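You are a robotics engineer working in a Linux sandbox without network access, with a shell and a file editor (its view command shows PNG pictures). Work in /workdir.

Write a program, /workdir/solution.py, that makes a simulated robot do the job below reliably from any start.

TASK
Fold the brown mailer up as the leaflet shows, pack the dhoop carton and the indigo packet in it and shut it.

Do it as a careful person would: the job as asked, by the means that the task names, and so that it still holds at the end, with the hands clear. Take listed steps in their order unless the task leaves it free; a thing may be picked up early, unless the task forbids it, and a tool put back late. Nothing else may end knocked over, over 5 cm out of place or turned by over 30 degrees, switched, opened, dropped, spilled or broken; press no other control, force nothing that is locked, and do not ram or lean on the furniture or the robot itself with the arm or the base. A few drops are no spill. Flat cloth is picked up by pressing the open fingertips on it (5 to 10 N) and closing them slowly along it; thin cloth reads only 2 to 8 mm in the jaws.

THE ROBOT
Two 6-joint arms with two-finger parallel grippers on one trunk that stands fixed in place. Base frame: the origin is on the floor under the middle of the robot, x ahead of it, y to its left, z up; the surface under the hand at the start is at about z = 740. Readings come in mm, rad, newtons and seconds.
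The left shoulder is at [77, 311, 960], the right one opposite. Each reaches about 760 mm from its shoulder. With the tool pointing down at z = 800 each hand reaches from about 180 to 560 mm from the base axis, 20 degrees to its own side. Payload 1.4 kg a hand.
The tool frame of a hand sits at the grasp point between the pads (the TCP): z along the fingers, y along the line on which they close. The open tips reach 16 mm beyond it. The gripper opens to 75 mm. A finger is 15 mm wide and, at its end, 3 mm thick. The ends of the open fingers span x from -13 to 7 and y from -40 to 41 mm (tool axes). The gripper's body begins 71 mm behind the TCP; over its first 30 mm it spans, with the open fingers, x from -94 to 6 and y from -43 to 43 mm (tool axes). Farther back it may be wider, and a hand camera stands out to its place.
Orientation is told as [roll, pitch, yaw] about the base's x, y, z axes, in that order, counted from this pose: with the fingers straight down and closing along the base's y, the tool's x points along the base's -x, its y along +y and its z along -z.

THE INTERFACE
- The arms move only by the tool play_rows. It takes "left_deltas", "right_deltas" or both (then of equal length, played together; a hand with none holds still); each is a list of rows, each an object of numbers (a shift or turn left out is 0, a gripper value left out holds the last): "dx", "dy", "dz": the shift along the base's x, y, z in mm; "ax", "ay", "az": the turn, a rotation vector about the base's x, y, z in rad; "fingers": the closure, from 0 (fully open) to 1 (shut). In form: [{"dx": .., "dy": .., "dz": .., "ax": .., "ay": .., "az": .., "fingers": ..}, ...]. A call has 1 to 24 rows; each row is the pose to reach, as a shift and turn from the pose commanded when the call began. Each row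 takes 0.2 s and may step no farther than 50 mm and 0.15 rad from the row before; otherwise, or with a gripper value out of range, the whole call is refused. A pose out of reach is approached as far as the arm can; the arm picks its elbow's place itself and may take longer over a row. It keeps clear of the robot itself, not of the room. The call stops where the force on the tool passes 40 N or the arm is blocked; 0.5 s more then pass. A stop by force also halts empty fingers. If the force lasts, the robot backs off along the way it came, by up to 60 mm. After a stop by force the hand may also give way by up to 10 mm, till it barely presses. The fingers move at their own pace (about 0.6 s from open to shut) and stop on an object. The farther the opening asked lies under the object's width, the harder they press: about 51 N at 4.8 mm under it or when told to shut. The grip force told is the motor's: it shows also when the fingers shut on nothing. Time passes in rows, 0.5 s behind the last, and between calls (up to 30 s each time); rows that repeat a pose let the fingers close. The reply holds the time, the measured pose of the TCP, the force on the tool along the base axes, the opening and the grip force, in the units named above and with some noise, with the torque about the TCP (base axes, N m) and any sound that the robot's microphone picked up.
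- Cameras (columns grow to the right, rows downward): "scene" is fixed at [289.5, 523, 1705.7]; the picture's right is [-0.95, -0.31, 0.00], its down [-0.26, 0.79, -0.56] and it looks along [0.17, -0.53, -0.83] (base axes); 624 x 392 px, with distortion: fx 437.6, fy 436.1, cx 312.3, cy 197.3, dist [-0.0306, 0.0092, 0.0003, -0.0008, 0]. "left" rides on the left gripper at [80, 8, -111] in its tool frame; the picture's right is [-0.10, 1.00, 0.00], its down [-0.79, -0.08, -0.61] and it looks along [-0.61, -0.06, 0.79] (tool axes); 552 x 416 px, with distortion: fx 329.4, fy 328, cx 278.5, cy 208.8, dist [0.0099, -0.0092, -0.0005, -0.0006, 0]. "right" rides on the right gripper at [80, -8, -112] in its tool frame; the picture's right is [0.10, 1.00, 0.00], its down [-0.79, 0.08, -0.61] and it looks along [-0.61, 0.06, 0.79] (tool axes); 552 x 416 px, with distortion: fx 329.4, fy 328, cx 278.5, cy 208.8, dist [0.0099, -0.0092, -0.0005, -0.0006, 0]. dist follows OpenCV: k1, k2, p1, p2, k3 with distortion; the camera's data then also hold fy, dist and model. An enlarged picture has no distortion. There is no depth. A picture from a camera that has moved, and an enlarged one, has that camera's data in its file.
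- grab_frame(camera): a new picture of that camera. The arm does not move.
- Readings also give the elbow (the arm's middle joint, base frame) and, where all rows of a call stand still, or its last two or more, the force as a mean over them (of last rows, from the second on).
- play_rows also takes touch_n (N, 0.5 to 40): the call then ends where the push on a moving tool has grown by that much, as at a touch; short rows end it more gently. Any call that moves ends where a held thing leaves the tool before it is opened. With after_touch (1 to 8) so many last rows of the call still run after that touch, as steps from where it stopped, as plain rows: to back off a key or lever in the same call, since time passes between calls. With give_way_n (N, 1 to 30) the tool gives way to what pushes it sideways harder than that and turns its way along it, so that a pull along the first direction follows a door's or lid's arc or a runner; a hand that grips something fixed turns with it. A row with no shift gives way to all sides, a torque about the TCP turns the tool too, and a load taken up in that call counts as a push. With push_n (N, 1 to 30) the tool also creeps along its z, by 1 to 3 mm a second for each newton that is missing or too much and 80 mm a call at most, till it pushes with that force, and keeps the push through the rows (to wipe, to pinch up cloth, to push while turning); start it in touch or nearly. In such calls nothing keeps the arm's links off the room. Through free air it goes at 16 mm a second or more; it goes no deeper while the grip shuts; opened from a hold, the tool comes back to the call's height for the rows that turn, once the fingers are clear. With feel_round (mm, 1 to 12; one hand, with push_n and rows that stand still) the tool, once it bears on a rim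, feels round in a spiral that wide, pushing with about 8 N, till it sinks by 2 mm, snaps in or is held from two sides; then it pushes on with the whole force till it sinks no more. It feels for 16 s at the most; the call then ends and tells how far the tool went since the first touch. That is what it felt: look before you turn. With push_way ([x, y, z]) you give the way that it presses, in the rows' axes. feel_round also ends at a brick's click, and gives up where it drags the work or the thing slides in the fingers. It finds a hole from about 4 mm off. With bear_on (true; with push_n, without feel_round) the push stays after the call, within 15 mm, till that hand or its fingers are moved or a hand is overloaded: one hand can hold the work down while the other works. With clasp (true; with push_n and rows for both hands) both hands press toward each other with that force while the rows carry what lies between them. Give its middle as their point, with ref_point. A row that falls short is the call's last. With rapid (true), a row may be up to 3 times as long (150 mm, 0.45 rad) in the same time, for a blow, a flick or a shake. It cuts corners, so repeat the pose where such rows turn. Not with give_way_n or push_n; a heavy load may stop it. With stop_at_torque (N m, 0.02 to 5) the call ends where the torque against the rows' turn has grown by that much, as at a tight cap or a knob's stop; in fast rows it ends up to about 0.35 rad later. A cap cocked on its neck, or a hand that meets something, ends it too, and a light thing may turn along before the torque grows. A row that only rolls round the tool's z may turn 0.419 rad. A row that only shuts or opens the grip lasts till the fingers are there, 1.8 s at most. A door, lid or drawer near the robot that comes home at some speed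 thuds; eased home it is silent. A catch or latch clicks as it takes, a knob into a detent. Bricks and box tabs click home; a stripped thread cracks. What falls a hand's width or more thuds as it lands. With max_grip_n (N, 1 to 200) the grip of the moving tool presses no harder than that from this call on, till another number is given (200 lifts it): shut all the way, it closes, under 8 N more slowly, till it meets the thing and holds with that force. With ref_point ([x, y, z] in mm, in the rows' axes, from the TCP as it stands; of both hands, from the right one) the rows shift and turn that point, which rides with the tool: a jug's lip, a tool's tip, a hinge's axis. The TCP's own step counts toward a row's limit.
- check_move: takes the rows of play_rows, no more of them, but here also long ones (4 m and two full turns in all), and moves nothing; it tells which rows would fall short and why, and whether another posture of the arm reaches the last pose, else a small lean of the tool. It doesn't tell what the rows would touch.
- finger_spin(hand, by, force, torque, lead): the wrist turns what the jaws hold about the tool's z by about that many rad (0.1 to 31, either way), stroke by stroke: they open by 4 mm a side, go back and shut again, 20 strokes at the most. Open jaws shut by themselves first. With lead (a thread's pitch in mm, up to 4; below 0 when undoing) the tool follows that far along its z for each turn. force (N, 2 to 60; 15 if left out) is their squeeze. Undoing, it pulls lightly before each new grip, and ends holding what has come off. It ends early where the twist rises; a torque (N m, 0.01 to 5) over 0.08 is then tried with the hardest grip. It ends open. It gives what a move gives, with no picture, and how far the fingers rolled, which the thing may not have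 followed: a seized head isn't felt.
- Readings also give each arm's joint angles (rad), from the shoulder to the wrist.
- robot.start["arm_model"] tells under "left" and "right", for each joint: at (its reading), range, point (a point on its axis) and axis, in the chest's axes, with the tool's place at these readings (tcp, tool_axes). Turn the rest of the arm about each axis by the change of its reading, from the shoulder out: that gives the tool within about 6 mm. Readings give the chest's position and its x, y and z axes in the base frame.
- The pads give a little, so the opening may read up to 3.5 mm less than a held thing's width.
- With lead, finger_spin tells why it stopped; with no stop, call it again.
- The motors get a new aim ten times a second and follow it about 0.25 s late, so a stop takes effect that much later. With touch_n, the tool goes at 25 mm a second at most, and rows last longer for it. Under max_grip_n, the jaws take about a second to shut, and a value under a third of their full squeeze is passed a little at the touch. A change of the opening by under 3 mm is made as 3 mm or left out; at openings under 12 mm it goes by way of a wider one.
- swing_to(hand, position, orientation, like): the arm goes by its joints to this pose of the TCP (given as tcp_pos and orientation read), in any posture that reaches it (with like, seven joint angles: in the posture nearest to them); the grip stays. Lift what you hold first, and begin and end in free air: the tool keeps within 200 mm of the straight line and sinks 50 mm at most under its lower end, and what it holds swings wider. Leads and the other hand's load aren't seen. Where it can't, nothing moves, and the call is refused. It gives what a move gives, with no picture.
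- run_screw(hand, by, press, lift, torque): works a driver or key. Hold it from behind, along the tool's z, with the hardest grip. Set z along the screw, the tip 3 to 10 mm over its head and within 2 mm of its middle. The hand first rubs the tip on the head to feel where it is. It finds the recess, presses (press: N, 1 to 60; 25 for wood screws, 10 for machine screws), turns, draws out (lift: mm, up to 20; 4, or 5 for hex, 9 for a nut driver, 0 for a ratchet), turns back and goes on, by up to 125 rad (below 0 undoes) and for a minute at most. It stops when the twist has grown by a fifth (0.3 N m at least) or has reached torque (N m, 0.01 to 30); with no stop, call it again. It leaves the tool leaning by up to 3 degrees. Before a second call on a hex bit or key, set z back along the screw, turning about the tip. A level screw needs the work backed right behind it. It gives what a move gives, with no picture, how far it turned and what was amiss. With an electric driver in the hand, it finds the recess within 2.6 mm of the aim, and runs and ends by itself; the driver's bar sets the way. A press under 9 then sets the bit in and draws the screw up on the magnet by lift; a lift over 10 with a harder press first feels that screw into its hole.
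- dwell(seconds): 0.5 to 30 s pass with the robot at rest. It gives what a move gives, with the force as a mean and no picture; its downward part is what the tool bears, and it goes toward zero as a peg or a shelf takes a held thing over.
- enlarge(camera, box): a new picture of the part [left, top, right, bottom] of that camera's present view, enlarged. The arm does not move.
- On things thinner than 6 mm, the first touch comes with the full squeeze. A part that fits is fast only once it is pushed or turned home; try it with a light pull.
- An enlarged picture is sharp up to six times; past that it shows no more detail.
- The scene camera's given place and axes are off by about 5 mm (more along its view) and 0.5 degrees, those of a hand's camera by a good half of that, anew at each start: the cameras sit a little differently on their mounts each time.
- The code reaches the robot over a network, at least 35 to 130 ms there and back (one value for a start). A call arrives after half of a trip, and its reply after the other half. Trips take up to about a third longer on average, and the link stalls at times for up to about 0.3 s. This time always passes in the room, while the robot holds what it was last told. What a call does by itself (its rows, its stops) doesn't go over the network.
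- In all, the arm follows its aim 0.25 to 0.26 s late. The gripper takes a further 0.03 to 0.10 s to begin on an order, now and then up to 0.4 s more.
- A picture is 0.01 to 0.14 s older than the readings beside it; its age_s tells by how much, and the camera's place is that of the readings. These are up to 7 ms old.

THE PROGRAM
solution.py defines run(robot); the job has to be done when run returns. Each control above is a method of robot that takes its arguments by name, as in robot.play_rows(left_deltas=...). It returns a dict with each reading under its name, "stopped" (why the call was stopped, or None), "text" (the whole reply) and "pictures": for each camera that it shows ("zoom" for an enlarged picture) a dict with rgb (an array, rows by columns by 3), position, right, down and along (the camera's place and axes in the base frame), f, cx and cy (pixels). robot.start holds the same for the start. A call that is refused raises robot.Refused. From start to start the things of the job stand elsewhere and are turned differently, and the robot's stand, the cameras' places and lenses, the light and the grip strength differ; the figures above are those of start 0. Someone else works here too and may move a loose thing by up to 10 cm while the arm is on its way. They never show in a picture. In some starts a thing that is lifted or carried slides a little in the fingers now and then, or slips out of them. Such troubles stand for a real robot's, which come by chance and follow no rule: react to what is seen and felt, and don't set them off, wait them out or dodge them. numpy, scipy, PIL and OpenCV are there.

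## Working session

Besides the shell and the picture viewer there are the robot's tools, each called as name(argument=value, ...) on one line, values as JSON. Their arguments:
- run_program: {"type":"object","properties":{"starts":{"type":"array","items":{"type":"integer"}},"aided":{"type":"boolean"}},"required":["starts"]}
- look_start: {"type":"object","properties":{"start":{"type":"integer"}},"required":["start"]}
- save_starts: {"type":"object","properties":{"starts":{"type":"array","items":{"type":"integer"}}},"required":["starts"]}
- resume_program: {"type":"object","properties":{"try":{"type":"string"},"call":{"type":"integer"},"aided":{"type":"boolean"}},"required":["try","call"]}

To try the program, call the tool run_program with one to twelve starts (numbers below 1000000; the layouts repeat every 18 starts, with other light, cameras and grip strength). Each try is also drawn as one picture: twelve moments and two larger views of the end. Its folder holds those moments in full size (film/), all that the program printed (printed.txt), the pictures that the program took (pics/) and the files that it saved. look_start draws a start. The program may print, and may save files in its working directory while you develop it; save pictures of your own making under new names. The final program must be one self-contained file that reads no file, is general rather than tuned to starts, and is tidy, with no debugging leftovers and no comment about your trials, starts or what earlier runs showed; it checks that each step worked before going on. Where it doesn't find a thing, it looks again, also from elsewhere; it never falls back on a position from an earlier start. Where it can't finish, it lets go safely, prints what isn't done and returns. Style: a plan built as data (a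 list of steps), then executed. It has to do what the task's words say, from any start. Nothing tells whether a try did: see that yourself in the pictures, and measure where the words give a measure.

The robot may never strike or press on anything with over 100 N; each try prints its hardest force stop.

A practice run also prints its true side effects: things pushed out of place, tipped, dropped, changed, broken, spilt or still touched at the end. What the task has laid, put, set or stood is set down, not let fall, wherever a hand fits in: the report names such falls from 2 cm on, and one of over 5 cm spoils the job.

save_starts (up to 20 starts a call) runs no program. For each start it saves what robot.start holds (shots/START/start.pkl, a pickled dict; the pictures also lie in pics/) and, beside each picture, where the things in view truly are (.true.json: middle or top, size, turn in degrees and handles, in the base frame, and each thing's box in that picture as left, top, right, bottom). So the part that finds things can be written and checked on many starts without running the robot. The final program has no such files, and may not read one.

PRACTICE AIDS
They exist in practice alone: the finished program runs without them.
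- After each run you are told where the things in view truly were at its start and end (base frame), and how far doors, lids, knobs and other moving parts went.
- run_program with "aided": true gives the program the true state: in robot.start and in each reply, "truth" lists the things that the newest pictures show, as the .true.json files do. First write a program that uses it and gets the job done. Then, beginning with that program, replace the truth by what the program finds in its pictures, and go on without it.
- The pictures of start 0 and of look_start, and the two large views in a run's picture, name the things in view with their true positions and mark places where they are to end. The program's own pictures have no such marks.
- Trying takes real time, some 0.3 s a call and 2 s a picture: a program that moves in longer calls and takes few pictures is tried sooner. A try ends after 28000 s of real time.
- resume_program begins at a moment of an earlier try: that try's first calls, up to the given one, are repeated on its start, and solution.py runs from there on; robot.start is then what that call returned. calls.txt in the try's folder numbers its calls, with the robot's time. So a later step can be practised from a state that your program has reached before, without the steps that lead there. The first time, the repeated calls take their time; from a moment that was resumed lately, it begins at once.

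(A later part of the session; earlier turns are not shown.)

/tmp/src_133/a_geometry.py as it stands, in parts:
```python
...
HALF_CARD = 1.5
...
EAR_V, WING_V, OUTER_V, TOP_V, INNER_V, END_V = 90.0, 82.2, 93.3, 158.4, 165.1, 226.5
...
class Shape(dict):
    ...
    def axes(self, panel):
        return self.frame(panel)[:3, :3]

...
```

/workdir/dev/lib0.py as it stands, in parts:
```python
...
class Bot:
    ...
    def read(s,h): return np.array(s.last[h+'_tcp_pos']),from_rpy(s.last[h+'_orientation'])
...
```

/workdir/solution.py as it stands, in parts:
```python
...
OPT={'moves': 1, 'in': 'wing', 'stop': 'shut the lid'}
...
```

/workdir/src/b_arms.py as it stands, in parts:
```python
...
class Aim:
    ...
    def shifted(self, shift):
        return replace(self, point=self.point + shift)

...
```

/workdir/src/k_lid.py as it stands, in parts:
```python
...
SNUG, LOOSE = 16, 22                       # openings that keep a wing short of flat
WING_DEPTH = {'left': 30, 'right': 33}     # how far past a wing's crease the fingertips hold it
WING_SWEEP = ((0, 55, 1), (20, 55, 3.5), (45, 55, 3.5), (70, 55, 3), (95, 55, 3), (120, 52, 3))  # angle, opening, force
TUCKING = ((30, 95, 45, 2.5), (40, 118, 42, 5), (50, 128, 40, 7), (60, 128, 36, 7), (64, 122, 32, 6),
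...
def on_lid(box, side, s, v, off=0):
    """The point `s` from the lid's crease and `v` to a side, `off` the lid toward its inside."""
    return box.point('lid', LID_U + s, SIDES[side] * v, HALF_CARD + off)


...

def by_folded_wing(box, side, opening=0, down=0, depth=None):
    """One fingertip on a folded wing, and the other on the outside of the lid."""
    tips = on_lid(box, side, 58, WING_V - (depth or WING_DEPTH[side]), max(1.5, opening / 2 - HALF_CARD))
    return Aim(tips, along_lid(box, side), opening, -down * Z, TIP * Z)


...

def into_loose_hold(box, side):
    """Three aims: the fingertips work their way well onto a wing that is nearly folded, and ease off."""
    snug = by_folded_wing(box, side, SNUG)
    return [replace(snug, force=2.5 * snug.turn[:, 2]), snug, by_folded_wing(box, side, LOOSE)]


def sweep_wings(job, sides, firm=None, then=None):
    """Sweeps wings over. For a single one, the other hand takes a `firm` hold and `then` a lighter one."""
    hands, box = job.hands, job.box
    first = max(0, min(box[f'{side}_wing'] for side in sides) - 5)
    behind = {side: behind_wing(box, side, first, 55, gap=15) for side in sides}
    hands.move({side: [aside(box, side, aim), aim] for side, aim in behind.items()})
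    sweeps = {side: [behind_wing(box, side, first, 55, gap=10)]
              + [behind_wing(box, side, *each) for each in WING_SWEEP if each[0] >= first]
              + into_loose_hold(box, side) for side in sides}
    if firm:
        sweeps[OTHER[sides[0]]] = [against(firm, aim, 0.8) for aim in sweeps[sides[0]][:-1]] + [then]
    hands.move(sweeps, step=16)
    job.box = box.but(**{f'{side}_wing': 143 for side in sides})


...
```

View /tmp/a.png

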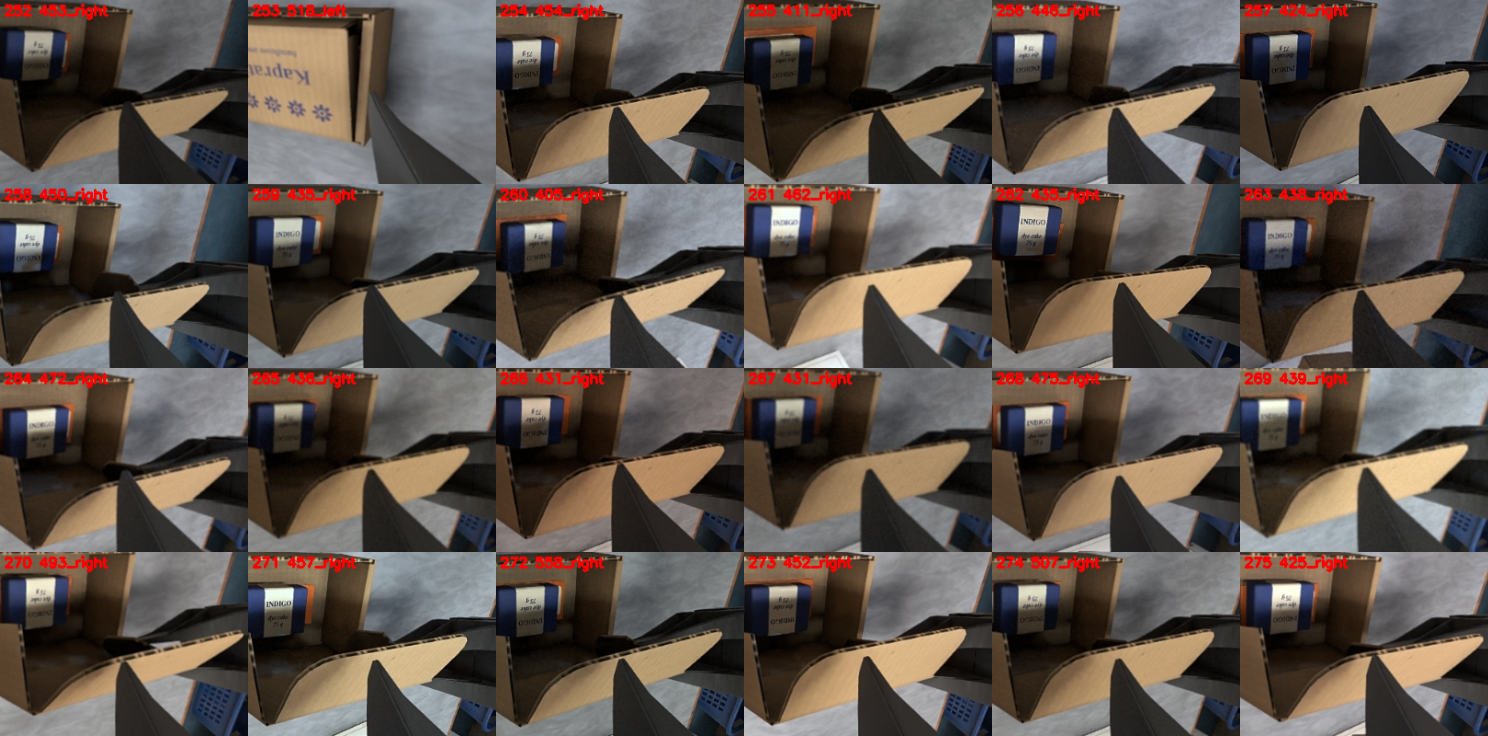

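```bash
cd /workdir && cat > dev/x6.py <<'E'

# the left hand's aims on its wing are off by OPT['short'] mm outward and OPT['low'] mm toward the lid's outside
_on_lid0, _behind0 = by_folded_wing, behind_wing
def _off(box, side, aim):
    return aim.shifted(int(OPT.get('short', 0)) * box.axes('lid')[:, 1] - int(OPT.get('low', 0)) * box.axes('lid')[:, 2]) if side == 'left' else aim
def by_folded_wing(box, side, *a, **k): return _off(box, side, _on_lid0(box, side, *a, **k))
def behind_wing(box, side, *a, **k): return _off(box, side, _behind0(box, side, *a, **k))
E
./b "runs/154_start270:fold the wings" moves=1 spy=2 in=sweep_wings "stop=shut the lid" +dev/split.py +dev/x6.py short=4; sed -n 1,75p src/b_arms.py
```

```text
resume runs/154_start270 413 fold the wings
# ---------------------------------------------------------------------------------------------------
# The arms
# ---------------------------------------------------------------------------------------------------

DOWN = np.diag([-1.0, 1.0, -1.0])
WIDEST = 75.0
TIP = 16.0
LINK_RADIUS = 36.0
CAMERA, GAZE = vec(80, 0, -111), vec(-0.44, 0, 0.9)      # in the tool frame
JOINTS = [0, 1, 3, 4, 5, 6]
JOINT_STIFFNESS = vec(70, 80, 80, 11, 9, 5)          # N m per rad
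SHELF_FRONT, SHELF_TOP = 164.0, 862.0                # the plate that the shoulders stand on
SHOULDER_RADIUS = 68.0
FINGER_SECTIONS = [(TIP, -6, 2), (0, -21, 6), (-20, -39, 14), (-40, -60, 25), (-56, -94, 30)]  # z, least x, depth


def hand_turn(side, lean=0, ahead=0, spin=0):
    """Fingers down, then spun, leant to the hand's own side, and pointed ahead."""
    sign = SIDES[side]
    return about(Y, -ahead) @ about(X, -sign * lean) @ about(Z, sign * spin) @ DOWN


def pointing(along, across):
    """The tool's turn with its z along one direction and its x toward another."""
    z = vec(*along) / np.linalg.norm(along)
    x = vec(*across) - z * (z @ across)
    x /= np.linalg.norm(x)
    return np.column_stack([x, np.cross(z, x), z])


def lookout(side, target, distance=340, lean=30, ahead=-10, spin=0):
    """The aim from which a hand's camera sees `target` well clear of the open fingers."""
    return Aim(target, hand_turn(side, lean, ahead, spin), WIDEST, contact=CAMERA + distance * GAZE)


def hand_parts(opening):
    """Corner points of the fingers' pieces, the palm, the motor and the camera, in the tool frame."""
    gap = opening / 2
    sections = [corners((x, 6), (gap, gap + depth), (z,)) for z, x, depth in FINGER_SECTIONS]
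    fingers = [np.vstack(pair) * (1, sign, 1) for pair in zip(sections, sections[1:]) for sign in (1, -1)]
    return fingers + [corners((-94, 6), (-45, 45), (-88, -58)), corners((-94, 6), (-gap - 30, gap + 30), (-68, -56)),
                      corners((-76, -13), (-31, 31), (-200, -88)), corners((-13, 93), (-20, 20), (-130, -106))]


@dataclass
class Aim:
    """A hand's goal: its `contact` point (tool frame) at `point`, pushing there with `force`."""
    point: np.ndarray
    turn: np.ndarray
    opening: float = None
    force: tuple = (0, 0, 0)
    contact: tuple = (0, 0, 0)

    @property
    def pose(self):
        return pose(self.turn, self.point - self.turn @ self.contact)

    def shifted(self, shift):
        return replace(self, point=self.point + shift)

    def backed(self, distance):
        return self.shifted(-distance * self.turn[:, 2])

    def pushing(self, force, at):
        """The same pose, with a force that acts at the point `at`."""
        return replace(self, point=at, force=force, contact=apply(np.linalg.inv(self.pose), at))


class Arm:
    """Kinematics of one arm. A posture is the true joint angles: the readings plus `offsets`."""

    def __init__(self, side, start):
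        model = start['arm_model'][side]
        chest = pose(np.array(start['chest axes']).T, start['chest position'])
        self.home = np.array(model['at'])[JOINTS]
```

resume_program(try="runs/154_start270", call=413, aided=true)

```text
start 270: the program ran to its end; ended at 840 s after 57 calls; force stops 0; side effects: order box lid is still touched; order box left dust is still touched; picture: runs/155_start270/film.png
truly, at the start (base frame, mm): brown mailer middle [413.0, -31.0, 741.0], turned -110.0 degrees; dhoop carton middle [397.0, 266.0, 749.0], turned -153.0 degrees; brown mailer inside top [417.0, -32.0, 743.0], turned -110.0 degrees; indigo packet middle [637.0, -256.0, 751.0], turned -96.0 degrees; brown mailer right inner wall middle [345.0, -216.0, 741.0], turned to 0.0 degrees (shut 90.0, open 0.0); brown mailer right wall top middle [358.0, -183.0, 741.0], turned to 0.0 degrees (shut 90.0, open 0.0); yellow t-shirt middle [494.0, -860.0, 742.0], its own corners (two of the hem, then the upper outer ends) [[289.0, -1011.0, 742.0], [290.0, -710.0, 743.0], [596.0, -630.0, 743.0], [596.0, -1091.0, 743.0]], the middle of its top edge [674.0, -860.0, 742.0], 100% lying open; brown mailer right outer wall middle [370.0, -149.0, 741.0], turned to -0.0 degrees (shut 90.0, open 0.0); brown mailer right back ear middle [456.0, -169.0, 741.0], turned to 0.0 degrees (shut 90.0, open 0.0)
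truly, at the end (base frame, mm): brown mailer middle [447.0, 3.0, 741.0], turned -93.0 degrees; dhoop carton middle [446.0, 5.0, 752.0], turned 88.0 degrees; brown mailer inside top [451.0, 2.0, 743.0], turned -93.0 degrees; indigo packet middle [449.0, -3.0, 772.0], turned -93.0 degrees; brown mailer left lid wing middle [481.0, 63.0, 857.0], turned to 145.1 degrees (shut 90.0, open 0.0); brown mailer left wall top middle [452.0, 93.0, 807.0], turned to 87.8 degrees (shut 90.0, open 0.0); brown mailer lid middle [490.0, 0.0, 860.0], turned to 11.3 degrees (shut 90.0, open 0.0); brown mailer left back ear middle [483.0, 91.0, 772.0], turned to 89.5 degrees (shut 90.0, open 0.0); brown mailer left inner wall middle [452.0, 89.0, 775.0], turned to 91.6 degrees (shut 90.0, open 0.0); brown mailer left outer wall middle [452.0, 96.0, 774.0], turned to 89.6 degrees (shut 90.0, open 0.0); brown mailer tuck flap middle [452.0, 2.0, 924.0], turned to 55.7 degrees (shut 90.0, open 0.0); brown mailer right lid wing middle [463.0, -75.0, 855.0], turned to 102.9 degrees (shut 90.0, open 0.0); brown mailer left front ear middle [421.0, 94.0, 773.0], turned to 89.5 degrees (shut 90.0, open 0.0); brown mailer back wall middle [503.0, -1.0, 774.0], turned to 91.0 degrees (shut 90.0, open 0.0); brown mailer front wall middle [390.0, 6.0, 774.0], turned to 89.5 degrees (shut 90.0, open 0.0); brown mailer right wall top middle [441.0, -87.0, 807.0], turned to 89.2 degrees (shut 90.0, open 0.0)
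truly, parts that move: brown mailer right inner wall turns from 90 (shut) to 0 (open) degrees: 0 at the start, 0 to 106.9 on the way, 90.1 at the end; brown mailer right wall top turns from 90 (shut) to 0 (open) degrees: 0 at the start, -0.4 to 91.1 on the way, 89.2 at the end; brown mailer right outer wall turns from 90 (shut) to 0 (open) degrees: -0 at the start, -4.3 to 90.5 on the way, 89.6 at the end; brown mailer right back ear turns from 90 (shut) to 0 (open) degrees: 0 at the start, -13.3 to 144.4 on the way, 89.5 at the end; brown mailer left front ear turns from 90 (shut) to 0 (open) degrees: -0 at the start, -6.5 to 144.3 on the way, 89.5 at the end; brown mailer left outer wall turns from 90 (shut) to 0 (open) degrees: -0 at the start, -4.5 to 90.4 on the way, 89.6 at the end; brown mailer front wall turns from 90 (shut) to 0 (open) degrees: 0 at the start, -1.3 to 139.2 on the way, 89.5 at the end; brown mailer left wall top turns from 90 (shut) to 0 (open) degrees: 0 at the start, 0 to 90.1 on the way, 87.8 at the end
```

```bash
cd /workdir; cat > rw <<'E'
#!/bin/bash
d=${1:-$(ls -d /workdir/runs/*|tail -1)}
sed -n '/== fold the wings/,$p' $d/log.txt | sed -E 's/ (l|r)(t|i|o|fe|be)=[^ ]*//g; s/ p-?0 r-?0//; s/, /,/g; s/ [FBT]=[^ ]*//g; s/ F \[[^]]*\]//g; s/ mv ([0-9]+) [a-z_\/]* / mv \1 /' | awk '/^ *spy/{p=$0; next} /^ *mv/{print p, "|", $0; p=""; next} {print}' | sed 's/  */ /g' | cut -c1-170
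E
chmod +x rw; ./rw
```

```text
== fold the wings call 413 t=793 real 0
 spy 448,-5,-0 y-2.8 L=14 | mv 418 r [80,-175,150] e [0,0,1] w55.0 g0
 spy 448,-5,-0 y-2.8 L=14 | mv 420 r [83,-117,138] e [-1,0,4] w55.0 g0
 spy 448,-5,0 y-2.8 L=14 | mv 422 r [79,-117,134] e [0,0,1] w55.0 g0 l [39,67,132] e [1,-3,8] w2.2 g51
 spy 448,-5,0 y-2.9 L=14 rw=6 | mv 424 r [67,-117,128] e [3,-1,0] w55.0 g0 l [40,67,132] e [-3,-6,6] w2.2 g51
 spy 448,-4,0 y-3.9 L=14 lw=2 rw=20 | mv 426 r [55,-114,124] e [15,-7,3] w54.8 g0 l [40,67,132] e [-13,-8,0] w2.4 g51
 spy 447,-4,-0 y-3.9 L=14 lw=2 rw=45 | mv 428 r [42,-106,122] e [13,-9,0] w54.8 g0 l [40,67,132] e [-8,-2,1] w2.4 g51
 spy 447,-4,0 y-4.0 L=14 lw=2 rw=69 | mv 430 r [35,-95,120] e [9,-8,-3] w54.8 g0 l [38,66,132] e [-1,1,3] w2.4 g51
 spy 447,-4,-0 y-3.9 L=14 lw=2 rw=94 | mv 432 r [33,-81,120] e [3,-8,-5] w55.0 g0 l [37,64,132] e [5,3,4] w2.2 g50
 spy 447,-5,0 y-3.0 L=14 rw=120 | mv 434 r [37,-68,122] e [-3,-6,-7] w51.9 g0 l [37,64,132] e [11,5,7] w2.2 g51
 spy 450,-3,0 y-2.4 L=14 rw=155 | mv 436 r [35,-52,122] e [6,-9,0] w16.1 g1 l [40,67,132] e [6,6,1] w2.2 g51
 spy 450,-2,0 y-2.5 L=14 rw=154 | mv 438 r [35,-53,121] e [2,-3,0] w16.3 g1 l [40,67,132] e [2,-3,7] w2.2 g51
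 spy 450,-2,0 y-2.4 L=14 rw=145 | mv 440 r [33,-53,119] e [2,-4,-1] w22.2 g0 l [40,69,132] e [2,0,4] w2.2 g51
 spy 448,-1,-0 y-3.4 L=11 rw=145 | mv 444 l [79,177,150] e [0,-2,1] w55.2 g0
 spy 448,-0,-0 y-3.5 L=11 rw=145 | mv 446 l [83,120,137] e [-1,-1,2] w55.2 g0
 spy 449,2,0 y-4.0 L=13 lw=2 rw=172 | mv 448 l [77,120,131] e [-1,-1,-2] w55.2 g0 r [36,-53,121] e [-2,-4,-1] w5.5 g51
 spy 449,2,0 y-3.5 L=13 lw=12 rw=172 | mv 450 l [68,121,128] e [3,0,1] w55.2 g0 r [39,-54,122] e [-5,-2,-2] w5.5 g51
 spy 449,3,0 y-2.9 L=13 lw=29 rw=172 | mv 452 l [54,116,126] e [14,4,5] w55.0 g0 r [40,-53,122] e [-17,2,-8] w5.5 g51
 spy 448,4,0 y-2.8 L=13 lw=54 rw=172 | mv 454 l [40,108,123] e [12,6,2] w55.0 g0 r [37,-50,122] e [-13,0,-7] w5.5 g51
 spy 447,4,0 y-2.7 L=13 lw=75 rw=172 | mv 456 l [34,96,123] e [8,7,-1] w55.2 g0 r [36,-49,121] e [-4,-4,-6] w5.5 g51
 spy 446,4,0 y-2.8 L=12 lw=101 rw=172 | mv 458 l [33,82,123] e [4,6,-4] w55.2 g0 r [35,-49,121] e [3,-7,-4] w5.5 g51
 spy 447,5,0 y-3.4 L=12 lw=125 rw=172 | mv 460 l [37,70,124] e [-1,6,-6] w52.4 g0 r [35,-48,121] e [9,-8,-1] w5.5 g51
 spy 449,5,-0 y-4.1 L=13 lw=160 rw=172 | mv 462 l [36,59,121] e [8,10,0] w13.6 g1 r [36,-49,122] e [2,-7,-7] w5.5 g51
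 spy 449,5,0 y-4.0 L=13 lw=159 rw=172 | mv 464 l [36,60,121] e [3,3,-1] w14.3 g2 r [36,-50,121] e [-2,0,-1] w5.5 g51
 spy 448,4,-0 y-3.0 L=12 lw=148 rw=144 | mv 466 l [32,59,119] e [2,3,-2] w21.8 g0 r [30,-51,118] e [0,-2,-3] w22.0 g1
 look 470 fold_wings q0.73 n248 err[4.4 2.0 -0.1] 447,3,-0 y-3.4 L=11(-3) lw=145(-3) rw=103
stopped
end real 141
```

```bash
cd /workdir && cat >> dev/x6.py <<'E'
ATTEMPTS = int(OPT.get('tries', 1))
E
./b "runs/154_start270:fold the wings" moves=1 spy=2 in=sweep_wings "stop=shut the lid" +dev/x6.py short=4
```

```text
resume runs/154_start270 413 fold the wings
```

resume_program(try="runs/154_start270", call=413, aided=true)

```text
start 270: the program ran to its end; ended at 822 s after 17 calls; force stops 0; side effects: order box lid is still touched; order box left dust is still touched; picture: runs/156_start270/film.png
truly, at the start (base frame, mm): brown mailer middle [413.0, -31.0, 741.0], turned -110.0 degrees; dhoop carton middle [397.0, 266.0, 749.0], turned -153.0 degrees; brown mailer inside top [417.0, -32.0, 743.0], turned -110.0 degrees; indigo packet middle [637.0, -256.0, 751.0], turned -96.0 degrees; brown mailer right inner wall middle [345.0, -216.0, 741.0], turned to 0.0 degrees (shut 90.0, open 0.0); brown mailer right wall top middle [358.0, -183.0, 741.0], turned to 0.0 degrees (shut 90.0, open 0.0); yellow t-shirt middle [494.0, -860.0, 742.0], its own corners (two of the hem, then the upper outer ends) [[289.0, -1011.0, 742.0], [290.0, -710.0, 743.0], [596.0, -630.0, 743.0], [596.0, -1091.0, 743.0]], the middle of its top edge [674.0, -860.0, 742.0], 100% lying open; brown mailer right outer wall middle [370.0, -149.0, 741.0], turned to -0.0 degrees (shut 90.0, open 0.0); brown mailer right back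 ear middle [456.0, -169.0, 741.0], turned to 0.0 degrees (shut 90.0, open 0.0)
truly, at the end (base frame, mm): brown mailer middle [447.0, -6.0, 741.0], turned -94.0 degrees; dhoop carton middle [445.0, -4.0, 752.0], turned 87.0 degrees; brown mailer inside top [451.0, -6.0, 743.0], turned -94.0 degrees; indigo packet middle [447.0, -12.0, 772.0], turned -93.0 degrees; brown mailer left lid wing middle [478.0, 57.0, 857.0], turned to 134.0 degrees (shut 90.0, open 0.0); brown mailer left wall top middle [453.0, 84.0, 807.0], turned to 87.8 degrees (shut 90.0, open 0.0); brown mailer lid middle [490.0, -9.0, 860.0], turned to 11.5 degrees (shut 90.0, open 0.0); brown mailer left inner wall middle [452.0, 80.0, 775.0], turned to 91.5 degrees (shut 90.0, open 0.0); brown mailer left outer wall middle [453.0, 87.0, 774.0], turned to 89.6 degrees (shut 90.0, open 0.0); brown mailer tuck flap middle [452.0, -7.0, 924.0], turned to 55.8 degrees (shut 90.0, open 0.0); brown mailer right lid wing middle [462.0, -88.0, 855.0], turned to 93.6 degrees (shut 90.0, open 0.0); brown mailer left front ear middle [421.0, 86.0, 773.0], turned to 89.5 degrees (shut 90.0, open 0.0); brown mailer back wall middle [503.0, -10.0, 774.0], turned to 90.8 degrees (shut 90.0, open 0.0); brown mailer right wall top middle [441.0, -96.0, 807.0], turned to 89.2 degrees (shut 90.0, open 0.0); brown mailer front wall middle [390.0, -2.0, 774.0], turned to 89.5 degrees (shut 90.0, open 0.0); brown mailer right inner wall middle [441.0, -92.0, 775.0], turned to 90.2 degrees (shut 90.0, open 0.0)
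truly, parts that move: brown mailer right inner wall turns from 90 (shut) to 0 (open) degrees: 0 at the start, 0 to 90.2 on the way, 90.2 at the end; brown mailer right wall top turns from 90 (shut) to 0 (open) degrees: 0 at the start, 0 to 89.2 on the way, 89.2 at the end; brown mailer right outer wall turns from 90 (shut) to 0 (open) degrees: -0 at the start, -0 to 89.6 on the way, 89.6 at the end; brown mailer right back ear turns from 90 (shut) to 0 (open) degrees: 0 at the start, 0 to 89.5 on the way, 89.5 at the end; brown mailer left lid wing turns from 90 (shut) to 0 (open) degrees: 1.8 at the start, 0.8 to 139.8 on the way, 134 at the end; brown mailer left wall top turns from 90 (shut) to 0 (open) degrees: 87.9 at the start, 87.8 to 87.9 on the way, 87.8 at the end; brown mailer lid turns from 90 (shut) to 0 (open) degrees: 38.1 at the start, 11.5 to 38.1 on the way, 11.5 at the end; brown mailer left inner wall turns from 90 (shut) to 0 (open) degrees: 91.5 at the start, 91.5 to 91.5 on the way, 91.5 at the end
```

```bash
cd /workdir && ./rw
```

```text
== fold the wings call 413 t=793 real 0
 spy 448,-5,0 y-2.8 L=14 | mv 418 r [84,-116,136] e [0,1,2] w55.0 g0
 spy 448,-3,0 y-2.7 L=14 rw=144 | mv 420 r [32,-54,118] e [1,-5,-3] w22.2 g1 l [38,67,132] e [1,-1,4] w2.2 g51
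 spy 447,1,-0 y-3.6 L=12 rw=144 | mv 424 l [83,122,137] e [-1,1,3] w55.2 g0
 spy 449,-0,-0 y-4.0 L=12 lw=140 rw=144 | mv 426 l [35,62,118] e [5,6,-2] w22.2 g1 r [32,-53,117] e [2,-4,-4] w22.2 g0
 look 430 fold_wings q0.74 n260 err[4.4 2.0 0.1] 447,-6,-0 y-3.9 L=12 lw=134(+9) rw=94
stopped
end real 81
```

```bash
cd /workdir && ./b "runs/154_start270:fold the wings" moves=1 spy=2 in=sweep_wings "stop=shut the lid" +dev/x6.py short=9
```

```text
resume runs/154_start270 413 fold the wings
```

resume_program(try="runs/154_start270", call=413, aided=true)

```text
start 270: the program ran to its end; ended at 830 s after 22 calls; force stops 0; side effects: none; picture: runs/157_start270/film.png
truly, at the start (base frame, mm): brown mailer middle [413.0, -31.0, 741.0], turned -110.0 degrees; dhoop carton middle [397.0, 266.0, 749.0], turned -153.0 degrees; brown mailer inside top [417.0, -32.0, 743.0], turned -110.0 degrees; indigo packet middle [637.0, -256.0, 751.0], turned -96.0 degrees; brown mailer right inner wall middle [345.0, -216.0, 741.0], turned to 0.0 degrees (shut 90.0, open 0.0); brown mailer right wall top middle [358.0, -183.0, 741.0], turned to 0.0 degrees (shut 90.0, open 0.0); yellow t-shirt middle [494.0, -860.0, 742.0], its own corners (two of the hem, then the upper outer ends) [[289.0, -1011.0, 742.0], [290.0, -710.0, 743.0], [596.0, -630.0, 743.0], [596.0, -1091.0, 743.0]], the middle of its top edge [674.0, -860.0, 742.0], 100% lying open; brown mailer right outer wall middle [370.0, -149.0, 741.0], turned to -0.0 degrees (shut 90.0, open 0.0); brown mailer right back ear middle [456.0, -169.0, 741.0], turned to 0.0 degrees (shut 90.0, open 0.0)
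truly, at the end (base frame, mm): brown mailer middle [444.0, -19.0, 741.0], turned -95.0 degrees; dhoop carton middle [442.0, -17.0, 752.0], turned 87.0 degrees; brown mailer inside top [448.0, -19.0, 743.0], turned -95.0 degrees; indigo packet middle [444.0, -24.0, 772.0], turned -94.0 degrees; brown mailer tuck flap middle [456.0, -20.0, 927.0], turned to 55.7 degrees (shut 90.0, open 0.0); brown mailer right lid wing middle [460.0, -102.0, 857.0], turned to 92.9 degrees (shut 90.0, open 0.0); brown mailer lid middle [491.0, -23.0, 861.0], turned to 8.1 degrees (shut 90.0, open 0.0); brown mailer right wall top middle [436.0, -109.0, 807.0], turned to 89.2 degrees (shut 90.0, open 0.0); brown mailer left lid wing middle [477.0, 69.0, 857.0], turned to 69.0 degrees (shut 90.0, open 0.0); brown mailer right inner wall middle [436.0, -105.0, 775.0], turned to 90.2 degrees (shut 90.0, open 0.0); brown mailer right outer wall middle [435.0, -112.0, 774.0], turned to 89.6 degrees (shut 90.0, open 0.0); brown mailer right front ear middle [404.0, -106.0, 773.0], turned to 89.5 degrees (shut 90.0, open 0.0); brown mailer right back ear middle [467.0, -112.0, 772.0], turned to 89.5 degrees (shut 90.0, open 0.0); brown mailer left wall top middle [452.0, 71.0, 807.0], turned to 87.8 degrees (shut 90.0, open 0.0); brown mailer front wall middle [387.0, -14.0, 774.0], turned to 89.5 degrees (shut 90.0, open 0.0); brown mailer back wall middle [500.0, -24.0, 774.0], turned to 90.8 degrees (shut 90.0, open 0.0)
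truly, parts that move: brown mailer right inner wall turns from 90 (shut) to 0 (open) degrees: 0 at the start, 0 to 90.2 on the way, 90.2 at the end; brown mailer right wall top turns from 90 (shut) to 0 (open) degrees: 0 at the start, 0 to 89.2 on the way, 89.2 at the end; brown mailer right outer wall turns from 90 (shut) to 0 (open) degrees: -0 at the start, -0 to 89.6 on the way, 89.6 at the end; brown mailer right back ear turns from 90 (shut) to 0 (open) degrees: 0 at the start, 0 to 89.5 on the way, 89.5 at the end; brown mailer left lid wing turns from 90 (shut) to 0 (open) degrees: 1.8 at the start, 0.8 to 124.7 on the way, 69 at the end; brown mailer left wall top turns from 90 (shut) to 0 (open) degrees: 87.9 at the start, 87.8 to 87.9 on the way, 87.8 at the end; brown mailer lid turns from 90 (shut) to 0 (open) degrees: 38.1 at the start, 8.1 to 38.1 on the way, 8.1 at the end; brown mailer left inner wall turns from 90 (shut) to 0 (open) degrees: 91.5 at the start, 91.5 to 91.5 on the way, 91.5 at the end
```

```bash
cd /workdir && ./rw
```

```text
== fold the wings call 413 t=793 real 0
 spy 448,-5,0 y-2.8 L=14 | mv 418 r [85,-116,136] e [1,2,2] w55.0 g0
 spy 449,-3,0 y-2.4 L=14 rw=144 | mv 420 r [32,-55,118] e [2,-5,-3] w22.2 g1 l [39,69,132] e [1,0,4] w2.2 g51
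 spy 448,-1,-0 y-3.3 L=12 rw=142 | mv 424 l [84,127,136] e [0,1,2] w55.2 g0
 spy 450,-1,-0 y-4.0 L=12 lw=125 rw=146 | mv 426 l [36,69,117] e [6,7,-3] w22.2 g1 r [32,-54,118] e [2,-5,-3] w22.2 g1
 look 430 fold_wings q0.72 n272 err[4.2 2.5 -0.2] 445,-18,-0 y-5.2 L=9(-5) lw=88(+49) rw=93
!! fold the wings: the left hand is not on its wing
!! Not done: fold the wings; shut the lid
end real 97
```

```bash
cd /workdir; sed -i "s/WING_DEPTH = {'left': 30, 'right': 33} /WING_DEPTH = {'left': 36, 'right': 33} /" src/k_lid.py && grep -n "WING_DEPTH" src/*.py && ./b "runs/154_start270:fold the wings" moves=1 spy=2 in=sweep_wings +dev/x6.py short=9
```

```text
src/k_lid.py:8:WING_DEPTH = {'left': 36, 'right': 33}     # how far past a wing's crease the fingertips hold it
src/k_lid.py:41:    tips = on_lid(box, side, 58, WING_V - (depth or WING_DEPTH[side]), max(1.5, opening / 2 - HALF_CARD))
resume runs/154_start270 413 fold the wings
```

resume_program(try="runs/154_start270", call=413, aided=true)

```text
start 270: the program ran to its end; ended at 830 s after 22 calls; force stops 0; side effects: none; picture: runs/158_start270/film.png
truly, at the start (base frame, mm): brown mailer middle [413.0, -31.0, 741.0], turned -110.0 degrees; dhoop carton middle [397.0, 266.0, 749.0], turned -153.0 degrees; brown mailer inside top [417.0, -32.0, 743.0], turned -110.0 degrees; indigo packet middle [637.0, -256.0, 751.0], turned -96.0 degrees; brown mailer right inner wall middle [345.0, -216.0, 741.0], turned to 0.0 degrees (shut 90.0, open 0.0); brown mailer right wall top middle [358.0, -183.0, 741.0], turned to 0.0 degrees (shut 90.0, open 0.0); yellow t-shirt middle [494.0, -860.0, 742.0], its own corners (two of the hem, then the upper outer ends) [[289.0, -1011.0, 742.0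], [290.0, -710.0, 743.0], [596.0, -630.0, 743.0], [596.0, -1091.0, 743.0]], the middle of its top edge [674.0, -860.0, 742.0], 100% lying open; brown mailer right outer wall middle [370.0, -149.0, 741.0], turned to -0.0 degrees (shut 90.0, open 0.0); brown mailer right back ear middle [456.0, -169.0, 741.0], turned to 0.0 degrees (shut 90.0, open 0.0)
truly, at the end (base frame, mm): brown mailer middle [442.0, -28.0, 741.0], turned -97.0 degrees; dhoop carton middle [440.0, -26.0, 752.0], turned 85.0 degrees; brown mailer inside top [446.0, -29.0, 743.0], turned -97.0 degrees; indigo packet middle [441.0, -33.0, 772.0], turned -96.0 degrees; brown mailer tuck flap middle [454.0, -30.0, 927.0], turned to 55.7 degrees (shut 90.0, open 0.0); brown mailer right lid wing middle [455.0, -111.0, 857.0], turned to 92.9 degrees (shut 90.0, open 0.0); brown mailer lid middle [489.0, -34.0, 861.0], turned to 8.1 degrees (shut 90.0, open 0.0); brown mailer right wall top middle [431.0, -118.0, 807.0], turned to 89.2 degrees (shut 90.0, open 0.0); brown mailer left lid wing middle [478.0, 59.0, 857.0], turned to 68.3 degrees (shut 90.0, open 0.0); brown mailer right inner wall middle [432.0, -114.0, 775.0], turned to 90.2 degrees (shut 90.0, open 0.0); brown mailer right outer wall middle [431.0, -121.0, 774.0], turned to 89.6 degrees (shut 90.0, open 0.0); brown mailer right front ear middle [400.0, -114.0, 773.0], turned to 89.5 degrees (shut 90.0, open 0.0); brown mailer right back ear middle [462.0, -121.0, 772.0], turned to 89.5 degrees (shut 90.0, open 0.0); brown mailer left wall top middle [453.0, 61.0, 807.0], turned to 87.8 degrees (shut 90.0, open 0.0); brown mailer front wall middle [386.0, -21.0, 774.0], turned to 89.5 degrees (shut 90.0, open 0.0); brown mailer back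 wall middle [498.0, -35.0, 774.0], turned to 91.0 degrees (shut 90.0, open 0.0)
truly, parts that move: brown mailer right inner wall turns from 90 (shut) to 0 (open) degrees: 0 at the start, 0 to 90.2 on the way, 90.2 at the end; brown mailer right wall top turns from 90 (shut) to 0 (open) degrees: 0 at the start, 0 to 89.2 on the way, 89.2 at the end; brown mailer right outer wall turns from 90 (shut) to 0 (open) degrees: -0 at the start, -0 to 89.6 on the way, 89.6 at the end; brown mailer right back ear turns from 90 (shut) to 0 (open) degrees: 0 at the start, 0 to 89.5 on the way, 89.5 at the end; brown mailer left lid wing turns from 90 (shut) to 0 (open) degrees: 1.8 at the start, 0.9 to 125 on the way, 68.3 at the end; brown mailer left wall top turns from 90 (shut) to 0 (open) degrees: 87.9 at the start, 87.8 to 87.9 on the way, 87.8 at the end; brown mailer lid turns from 90 (shut) to 0 (open) degrees: 38.1 at the start, 8.1 to 38.1 on the way, 8.1 at the end; brown mailer left inner wall turns from 90 (shut) to 0 (open) degrees: 91.5 at the start, 91.5 to 91.6 on the way, 91.6 at the end
```

```bash
cd /workdir && ./rw; ./b "runs/154_start270:fold the wings" moves=1 spy=2 in=sweep_wings +dev/x6.py short=-9
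```

```text
== fold the wings call 413 t=793 real 0
 spy 447,-5,-0 y-2.8 L=14 | mv 418 r [84,-115,136] e [1,2,2] w55.0 g0
 spy 448,-3,0 y-2.4 L=14 rw=144 | mv 420 r [32,-54,117] e [2,-5,-3] w22.2 g1 l [39,68,132] e [1,-1,4] w2.2 g51
 spy 447,-1,-0 y-3.4 L=12 rw=143 | mv 424 l [84,127,137] e [0,1,3] w55.2 g0
 spy 451,-6,0 y-4.6 L=12 lw=125 rw=148 | mv 426 l [38,65,116] e [8,10,-4] w22.4 g0 r [33,-54,117] e [3,-5,-3] w22.4 g1
 look 430 fold_wings q0.65 n214 err[3.9 6.0 -0.1] 443,-28,-0 y-7.4 L=10(+3) lw=80(+55) rw=93(+30)
!! fold the wings: the left hand is not on its wing
!! Not done: fold the wings; shut the lid
end real 99
resume runs/154_start270 413 fold the wings
```

resume_program(try="runs/154_start270", call=413, aided=true)

```text
start 270: the program ran to its end; ended at 892 s after 47 calls; force stops 0; side effects: none; picture: runs/159_start270/film.png
truly, at the start (base frame, mm): brown mailer middle [413.0, -31.0, 741.0], turned -110.0 degrees; dhoop carton middle [397.0, 266.0, 749.0], turned -153.0 degrees; brown mailer inside top [417.0, -32.0, 743.0], turned -110.0 degrees; indigo packet middle [637.0, -256.0, 751.0], turned -96.0 degrees; brown mailer right inner wall middle [345.0, -216.0, 741.0], turned to 0.0 degrees (shut 90.0, open 0.0); brown mailer right wall top middle [358.0, -183.0, 741.0], turned to 0.0 degrees (shut 90.0, open 0.0); yellow t-shirt middle [494.0, -860.0, 742.0], its own corners (two of the hem, then the upper outer ends) [[289.0, -1011.0, 742.0], [290.0, -710.0, 743.0], [596.0, -630.0, 743.0], [596.0, -1091.0, 743.0]], the middle of its top edge [674.0, -860.0, 742.0], 100% lying open; brown mailer right outer wall middle [370.0, -149.0, 741.0], turned to -0.0 degrees (shut 90.0, open 0.0); brown mailer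 right back ear middle [456.0, -169.0, 741.0], turned to 0.0 degrees (shut 90.0, open 0.0)
truly, at the end (base frame, mm): brown mailer middle [448.0, 2.0, 741.0], turned -77.0 degrees; brown mailer left wall top middle [428.0, 90.0, 807.0], turned to 87.7 degrees (shut 90.0, open 0.0); brown mailer right wall top middle [469.0, -85.0, 807.0], turned to 89.1 degrees (shut 90.0, open 0.0); brown mailer left lid wing middle [432.0, 77.0, 781.0], turned to 103.2 degrees (shut 90.0, open 0.0); brown mailer left inner wall middle [429.0, 87.0, 775.0], turned to 91.7 degrees (shut 90.0, open 0.0); brown mailer left outer wall middle [427.0, 94.0, 774.0], turned to 89.6 degrees (shut 90.0, open 0.0); brown mailer lid middle [449.0, 2.0, 804.0], turned to 91.2 degrees (shut 90.0, open 0.0); brown mailer right lid wing middle [468.0, -76.0, 780.0], turned to 93.8 degrees (shut 90.0, open 0.0); brown mailer right front ear middle [438.0, -93.0, 773.0], turned to 89.5 degrees (shut 90.0, open 0.0); brown mailer left front ear middle [397.0, 83.0, 773.0], turned to 89.5 degrees (shut 90.0, open 0.0); brown mailer right inner wall middle [468.0, -82.0, 775.0], turned to 90.3 degrees (shut 90.0, open 0.0); brown mailer right outer wall middle [470.0, -89.0, 774.0], turned to 89.6 degrees (shut 90.0, open 0.0); brown mailer front wall middle [393.0, -10.0, 774.0], turned to 89.2 degrees (shut 90.0, open 0.0); brown mailer tuck flap middle [396.0, -10.0, 773.0], turned to 88.4 degrees (shut 90.0, open 0.0); brown mailer back wall middle [503.0, 15.0, 774.0], turned to 91.2 degrees (shut 90.0, open 0.0); mailer leaflet middle [841.0, 19.0, 873.0], turned -89.0 degrees
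truly, parts that move: brown mailer right inner wall turns from 90 (shut) to 0 (open) degrees: 0 at the start, 0 to 90.3 on the way, 90.3 at the end; brown mailer right wall top turns from 90 (shut) to 0 (open) degrees: 0 at the start, 0 to 89.2 on the way, 89.1 at the end; brown mailer right outer wall turns from 90 (shut) to 0 (open) degrees: -0 at the start, -0 to 89.6 on the way, 89.6 at the end; brown mailer right back ear turns from 90 (shut) to 0 (open) degrees: 0 at the start, 0 to 89.5 on the way, 89.5 at the end; brown mailer left lid wing turns from 90 (shut) to 0 (open) degrees: 1.8 at the start, 0.8 to 172 on the way, 103.2 at the end; brown mailer left wall top turns from 90 (shut) to 0 (open) degrees: 87.9 at the start, 87.7 to 87.9 on the way, 87.7 at the end; brown mailer lid turns from 90 (shut) to 0 (open) degrees: 38.1 at the start, 11.2 to 91.3 on the way, 91.2 at the end; brown mailer left inner wall turns from 90 (shut) to 0 (open) degrees: 91.5 at the start, 91.5 to 91.7 on the way, 91.7 at the end
```

```bash
cd /workdir && ./rw
```

```text
== fold the wings call 413 t=793 real 0
 spy 448,-5,0 y-2.8 L=14 | mv 418 r [84,-116,136] e [0,1,2] w55.0 g0
 spy 448,-3,0 y-2.7 L=14 rw=144 | mv 420 r [32,-54,118] e [1,-5,-3] w22.2 g1 l [38,67,132] e [1,-1,4] w2.2 g51
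 spy 447,1,-0 y-3.5 L=12 rw=144 | mv 424 l [84,109,136] e [0,1,2] w55.2 g0
 spy 448,0,-0 y-3.4 L=12 lw=156 rw=144 | mv 426 l [34,43,119] e [4,5,-2] w22.0 g1 r [32,-52,118] e [2,-3,-2] w22.4 g0
 look 430 fold_wings q0.68 n244 err[4.4 2.3 0.0] 446,-2,0 y-3.9 L=11 lw=156(-13) rw=94
== shut the lid call 430 t=822 real 80
 look 436 shut_lid/tuck_flap_in q0.81 n154 err[3.6 0.7 -0.5] 437,1,-0 y-4.7 L=69 lw=162(-8) rw=94
!! shut the lid: the tuck flap is not in yet
 look 439 shut_lid/stand_lid_up q0.68 n246 err[6.0 1.8 -0.6] 440,-2,-0 y1.0 p2 r-0 L=16(-3) lw=172(-17) rw=94
 look 445 shut_lid/tuck_flap_in q0.83 n209 err[4.2 -1.3 -0.6] 449,3,-0 y13.3 L=64(-3) lw=164(-9) rw=94
 look 460 shut_lid q0.83 n442 err[2.1 -2.0 -0.5] 448,2,-0 y13.2 L=91 lw=103(-7) rw=94
end real 231
```

```bash
cd /workdir; sed -i "s/WING_DEPTH = {'left': 36, 'right': 33} /WING_DEPTH = {'left': 30, 'right': 33} /" src/k_lid.py && python3 - <<'E'
import re
p='/workdir/src/k_lid.py'; s=open(p).read()
old=s[s.index('def into_loose_hold'):s.index('def sweep_wings')]
new='''def into_loose_hold(box, side):
    """Four aims: a fingertip goes well over a wing that is past square, and only then closes on it, and eases off."""
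    past, snug = (by_folded_wing(box, side, opening) for opening in (42, SNUG))
    return [replace(past, force=3.5 * past.turn[:, 2]), replace(snug, force=2.5 * snug.turn[:, 2]), snug,
            by_folded_wing(box, side, LOOSE)]


'''
open(p,'w').write(s.replace(old,new))
E
./b "runs/154_start270:fold the wings" moves=1 spy=2 in=sweep_wings "stop=shut the lid" +dev/x6.py short=9
```

```text
resume runs/154_start270 413 fold the wings
```

resume_program(try="runs/154_start270", call=413, aided=true)

```text
start 270: the program ran to its end; ended at 823 s after 17 calls; force stops 0; side effects: order box lid is still touched; order box left dust is still touched; picture: runs/160_start270/film.png
truly, at the start (base frame, mm): brown mailer middle [413.0, -31.0, 741.0], turned -110.0 degrees; dhoop carton middle [397.0, 266.0, 749.0], turned -153.0 degrees; brown mailer inside top [417.0, -32.0, 743.0], turned -110.0 degrees; indigo packet middle [637.0, -256.0, 751.0], turned -96.0 degrees; brown mailer right inner wall middle [345.0, -216.0, 741.0], turned to 0.0 degrees (shut 90.0, open 0.0); brown mailer right wall top middle [358.0, -183.0, 741.0], turned to 0.0 degrees (shut 90.0, open 0.0); yellow t-shirt middle [494.0, -860.0, 742.0], its own corners (two of the hem, then the upper outer ends) [[289.0, -1011.0, 742.0], [290.0, -710.0, 743.0], [596.0, -630.0, 743.0], [596.0, -1091.0, 743.0]], the middle of its top edge [674.0, -860.0, 742.0], 100% lying open; brown mailer right outer wall middle [370.0, -149.0, 741.0], turned to -0.0 degrees (shut 90.0, open 0.0); brown mailer right back ear middle [456.0, -169.0, 741.0], turned to 0.0 degrees (shut 90.0, open 0.0)
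truly, at the end (base frame, mm): brown mailer middle [442.0, -8.0, 741.0], turned -93.0 degrees; dhoop carton middle [442.0, -6.0, 752.0], turned 88.0 degrees; brown mailer inside top [446.0, -8.0, 743.0], turned -93.0 degrees; indigo packet middle [444.0, -14.0, 772.0], turned -93.0 degrees; brown mailer left lid wing middle [472.0, 57.0, 857.0], turned to 129.2 degrees (shut 90.0, open 0.0); brown mailer left wall top middle [448.0, 82.0, 807.0], turned to 87.8 degrees (shut 90.0, open 0.0); brown mailer lid middle [487.0, -11.0, 860.0], turned to 11.1 degrees (shut 90.0, open 0.0); brown mailer left inner wall middle [447.0, 78.0, 775.0], turned to 91.6 degrees (shut 90.0, open 0.0); brown mailer left outer wall middle [448.0, 85.0, 774.0], turned to 89.6 degrees (shut 90.0, open 0.0); brown mailer tuck flap middle [448.0, -9.0, 925.0], turned to 55.8 degrees (shut 90.0, open 0.0); brown mailer right lid wing middle [458.0, -89.0, 856.0], turned to 95.5 degrees (shut 90.0, open 0.0); brown mailer left front ear middle [416.0, 84.0, 773.0], turned to 89.5 degrees (shut 90.0, open 0.0); brown mailer back wall middle [498.0, -12.0, 774.0], turned to 90.8 degrees (shut 90.0, open 0.0); brown mailer right wall top middle [437.0, -98.0, 807.0], turned to 89.2 degrees (shut 90.0, open 0.0); brown mailer front wall middle [386.0, -5.0, 774.0], turned to 89.5 degrees (shut 90.0, open 0.0); brown mailer right inner wall middle [437.0, -94.0, 775.0], turned to 90.2 degrees (shut 90.0, open 0.0)
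truly, parts that move: brown mailer right inner wall turns from 90 (shut) to 0 (open) degrees: 0 at the start, 0 to 90.2 on the way, 90.2 at the end; brown mailer right wall top turns from 90 (shut) to 0 (open) degrees: 0 at the start, 0 to 89.2 on the way, 89.2 at the end; brown mailer right outer wall turns from 90 (shut) to 0 (open) degrees: -0 at the start, -0 to 89.6 on the way, 89.6 at the end; brown mailer right back ear turns from 90 (shut) to 0 (open) degrees: 0 at the start, 0 to 89.5 on the way, 89.5 at the end; brown mailer left lid wing turns from 90 (shut) to 0 (open) degrees: 1.8 at the start, 0.9 to 135.9 on the way, 129.2 at the end; brown mailer left wall top turns from 90 (shut) to 0 (open) degrees: 87.9 at the start, 87.8 to 87.9 on the way, 87.8 at the end; brown mailer lid turns from 90 (shut) to 0 (open) degrees: 38.1 at the start, 10.5 to 38.1 on the way, 11.1 at the end; brown mailer left inner wall turns from 90 (shut) to 0 (open) degrees: 91.5 at the start, 91.5 to 91.6 on the way, 91.6 at the end
```

```bash
cd /workdir && ./rw
```

```text
== fold the wings call 413 t=793 real 0
 spy 447,-5,-0 y-2.8 L=14 | mv 418 r [84,-115,136] e [1,2,2] w55.0 g0
 spy 445,-6,0 y-2.9 L=13 lw=2 rw=152 | mv 420 r [31,-51,119] e [1,-1,-2] w22.2 g1 l [37,67,132] e [-1,-2,4] w2.2 g51
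 spy 446,-4,-0 y-3.0 L=12 rw=150 | mv 424 l [85,126,136] e [1,0,2] w55.2 g0
 spy 443,-5,-0 y-2.4 L=10 lw=136 rw=151 | mv 426 l [31,63,118] e [1,1,-2] w21.8 g1 r [30,-50,120] e [0,0,0] w21.8 g1
 look 430 fold_wings q0.68 n240 err[3.7 2.6 0.0] 442,-8,-0 y-3.4 L=11 lw=129 rw=96
stopped
end real 91
```

```bash
cd /workdir && python3 - <<'E'
p='/workdir/src/k_lid.py'; s=open(p).read()
old=s[s.index('def into_loose_hold'):s.index('def sweep_wings')]
new='''def into_loose_hold(box, side):
    """Three aims: a fingertip goes well over a wing that is past square, only then closes on it, and eases off."""
    past, snug, loose = (by_folded_wing(box, side, opening) for opening in (42, SNUG, LOOSE))
    return [replace(past, force=3.5 * past.turn[:, 2]), replace(snug, force=2.5 * snug.turn[:, 2]), loose]


'''
s=s.replace(old,new)
s=s.replace("WING_DEPTH = {'left': 30, 'right': 33}     # how far past a wing's crease the fingertips hold it\n","")
s=s.replace('''def by_folded_wing(box, side, opening=0, down=0, depth=None):
    """One fingertip on a folded wing, and the other on the outside of the lid."""
    tips = on_lid(box, side, 58, WING_V - (depth or WING_DEPTH[side]), max(1.5, opening / 2 - HALF_CARD))''','''def by_folded_wing(box, side, opening=0, down=0, depth=30):
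    """One fingertip on a folded wing, `depth` past its crease, and the other on the outside of the lid."""
    tips = on_lid(box, side, 58, WING_V - depth, max(1.5, opening / 2 - HALF_CARD))''')
open(p,'w').write(s)
E
grep -n WING_DEPTH src/*.py; ./b "runs/154_start270:fold the wings" moves=1 spy=2 in=sweep_wings +dev/x6.py short=9
```

```text
resume runs/154_start270 413 fold the wings
```

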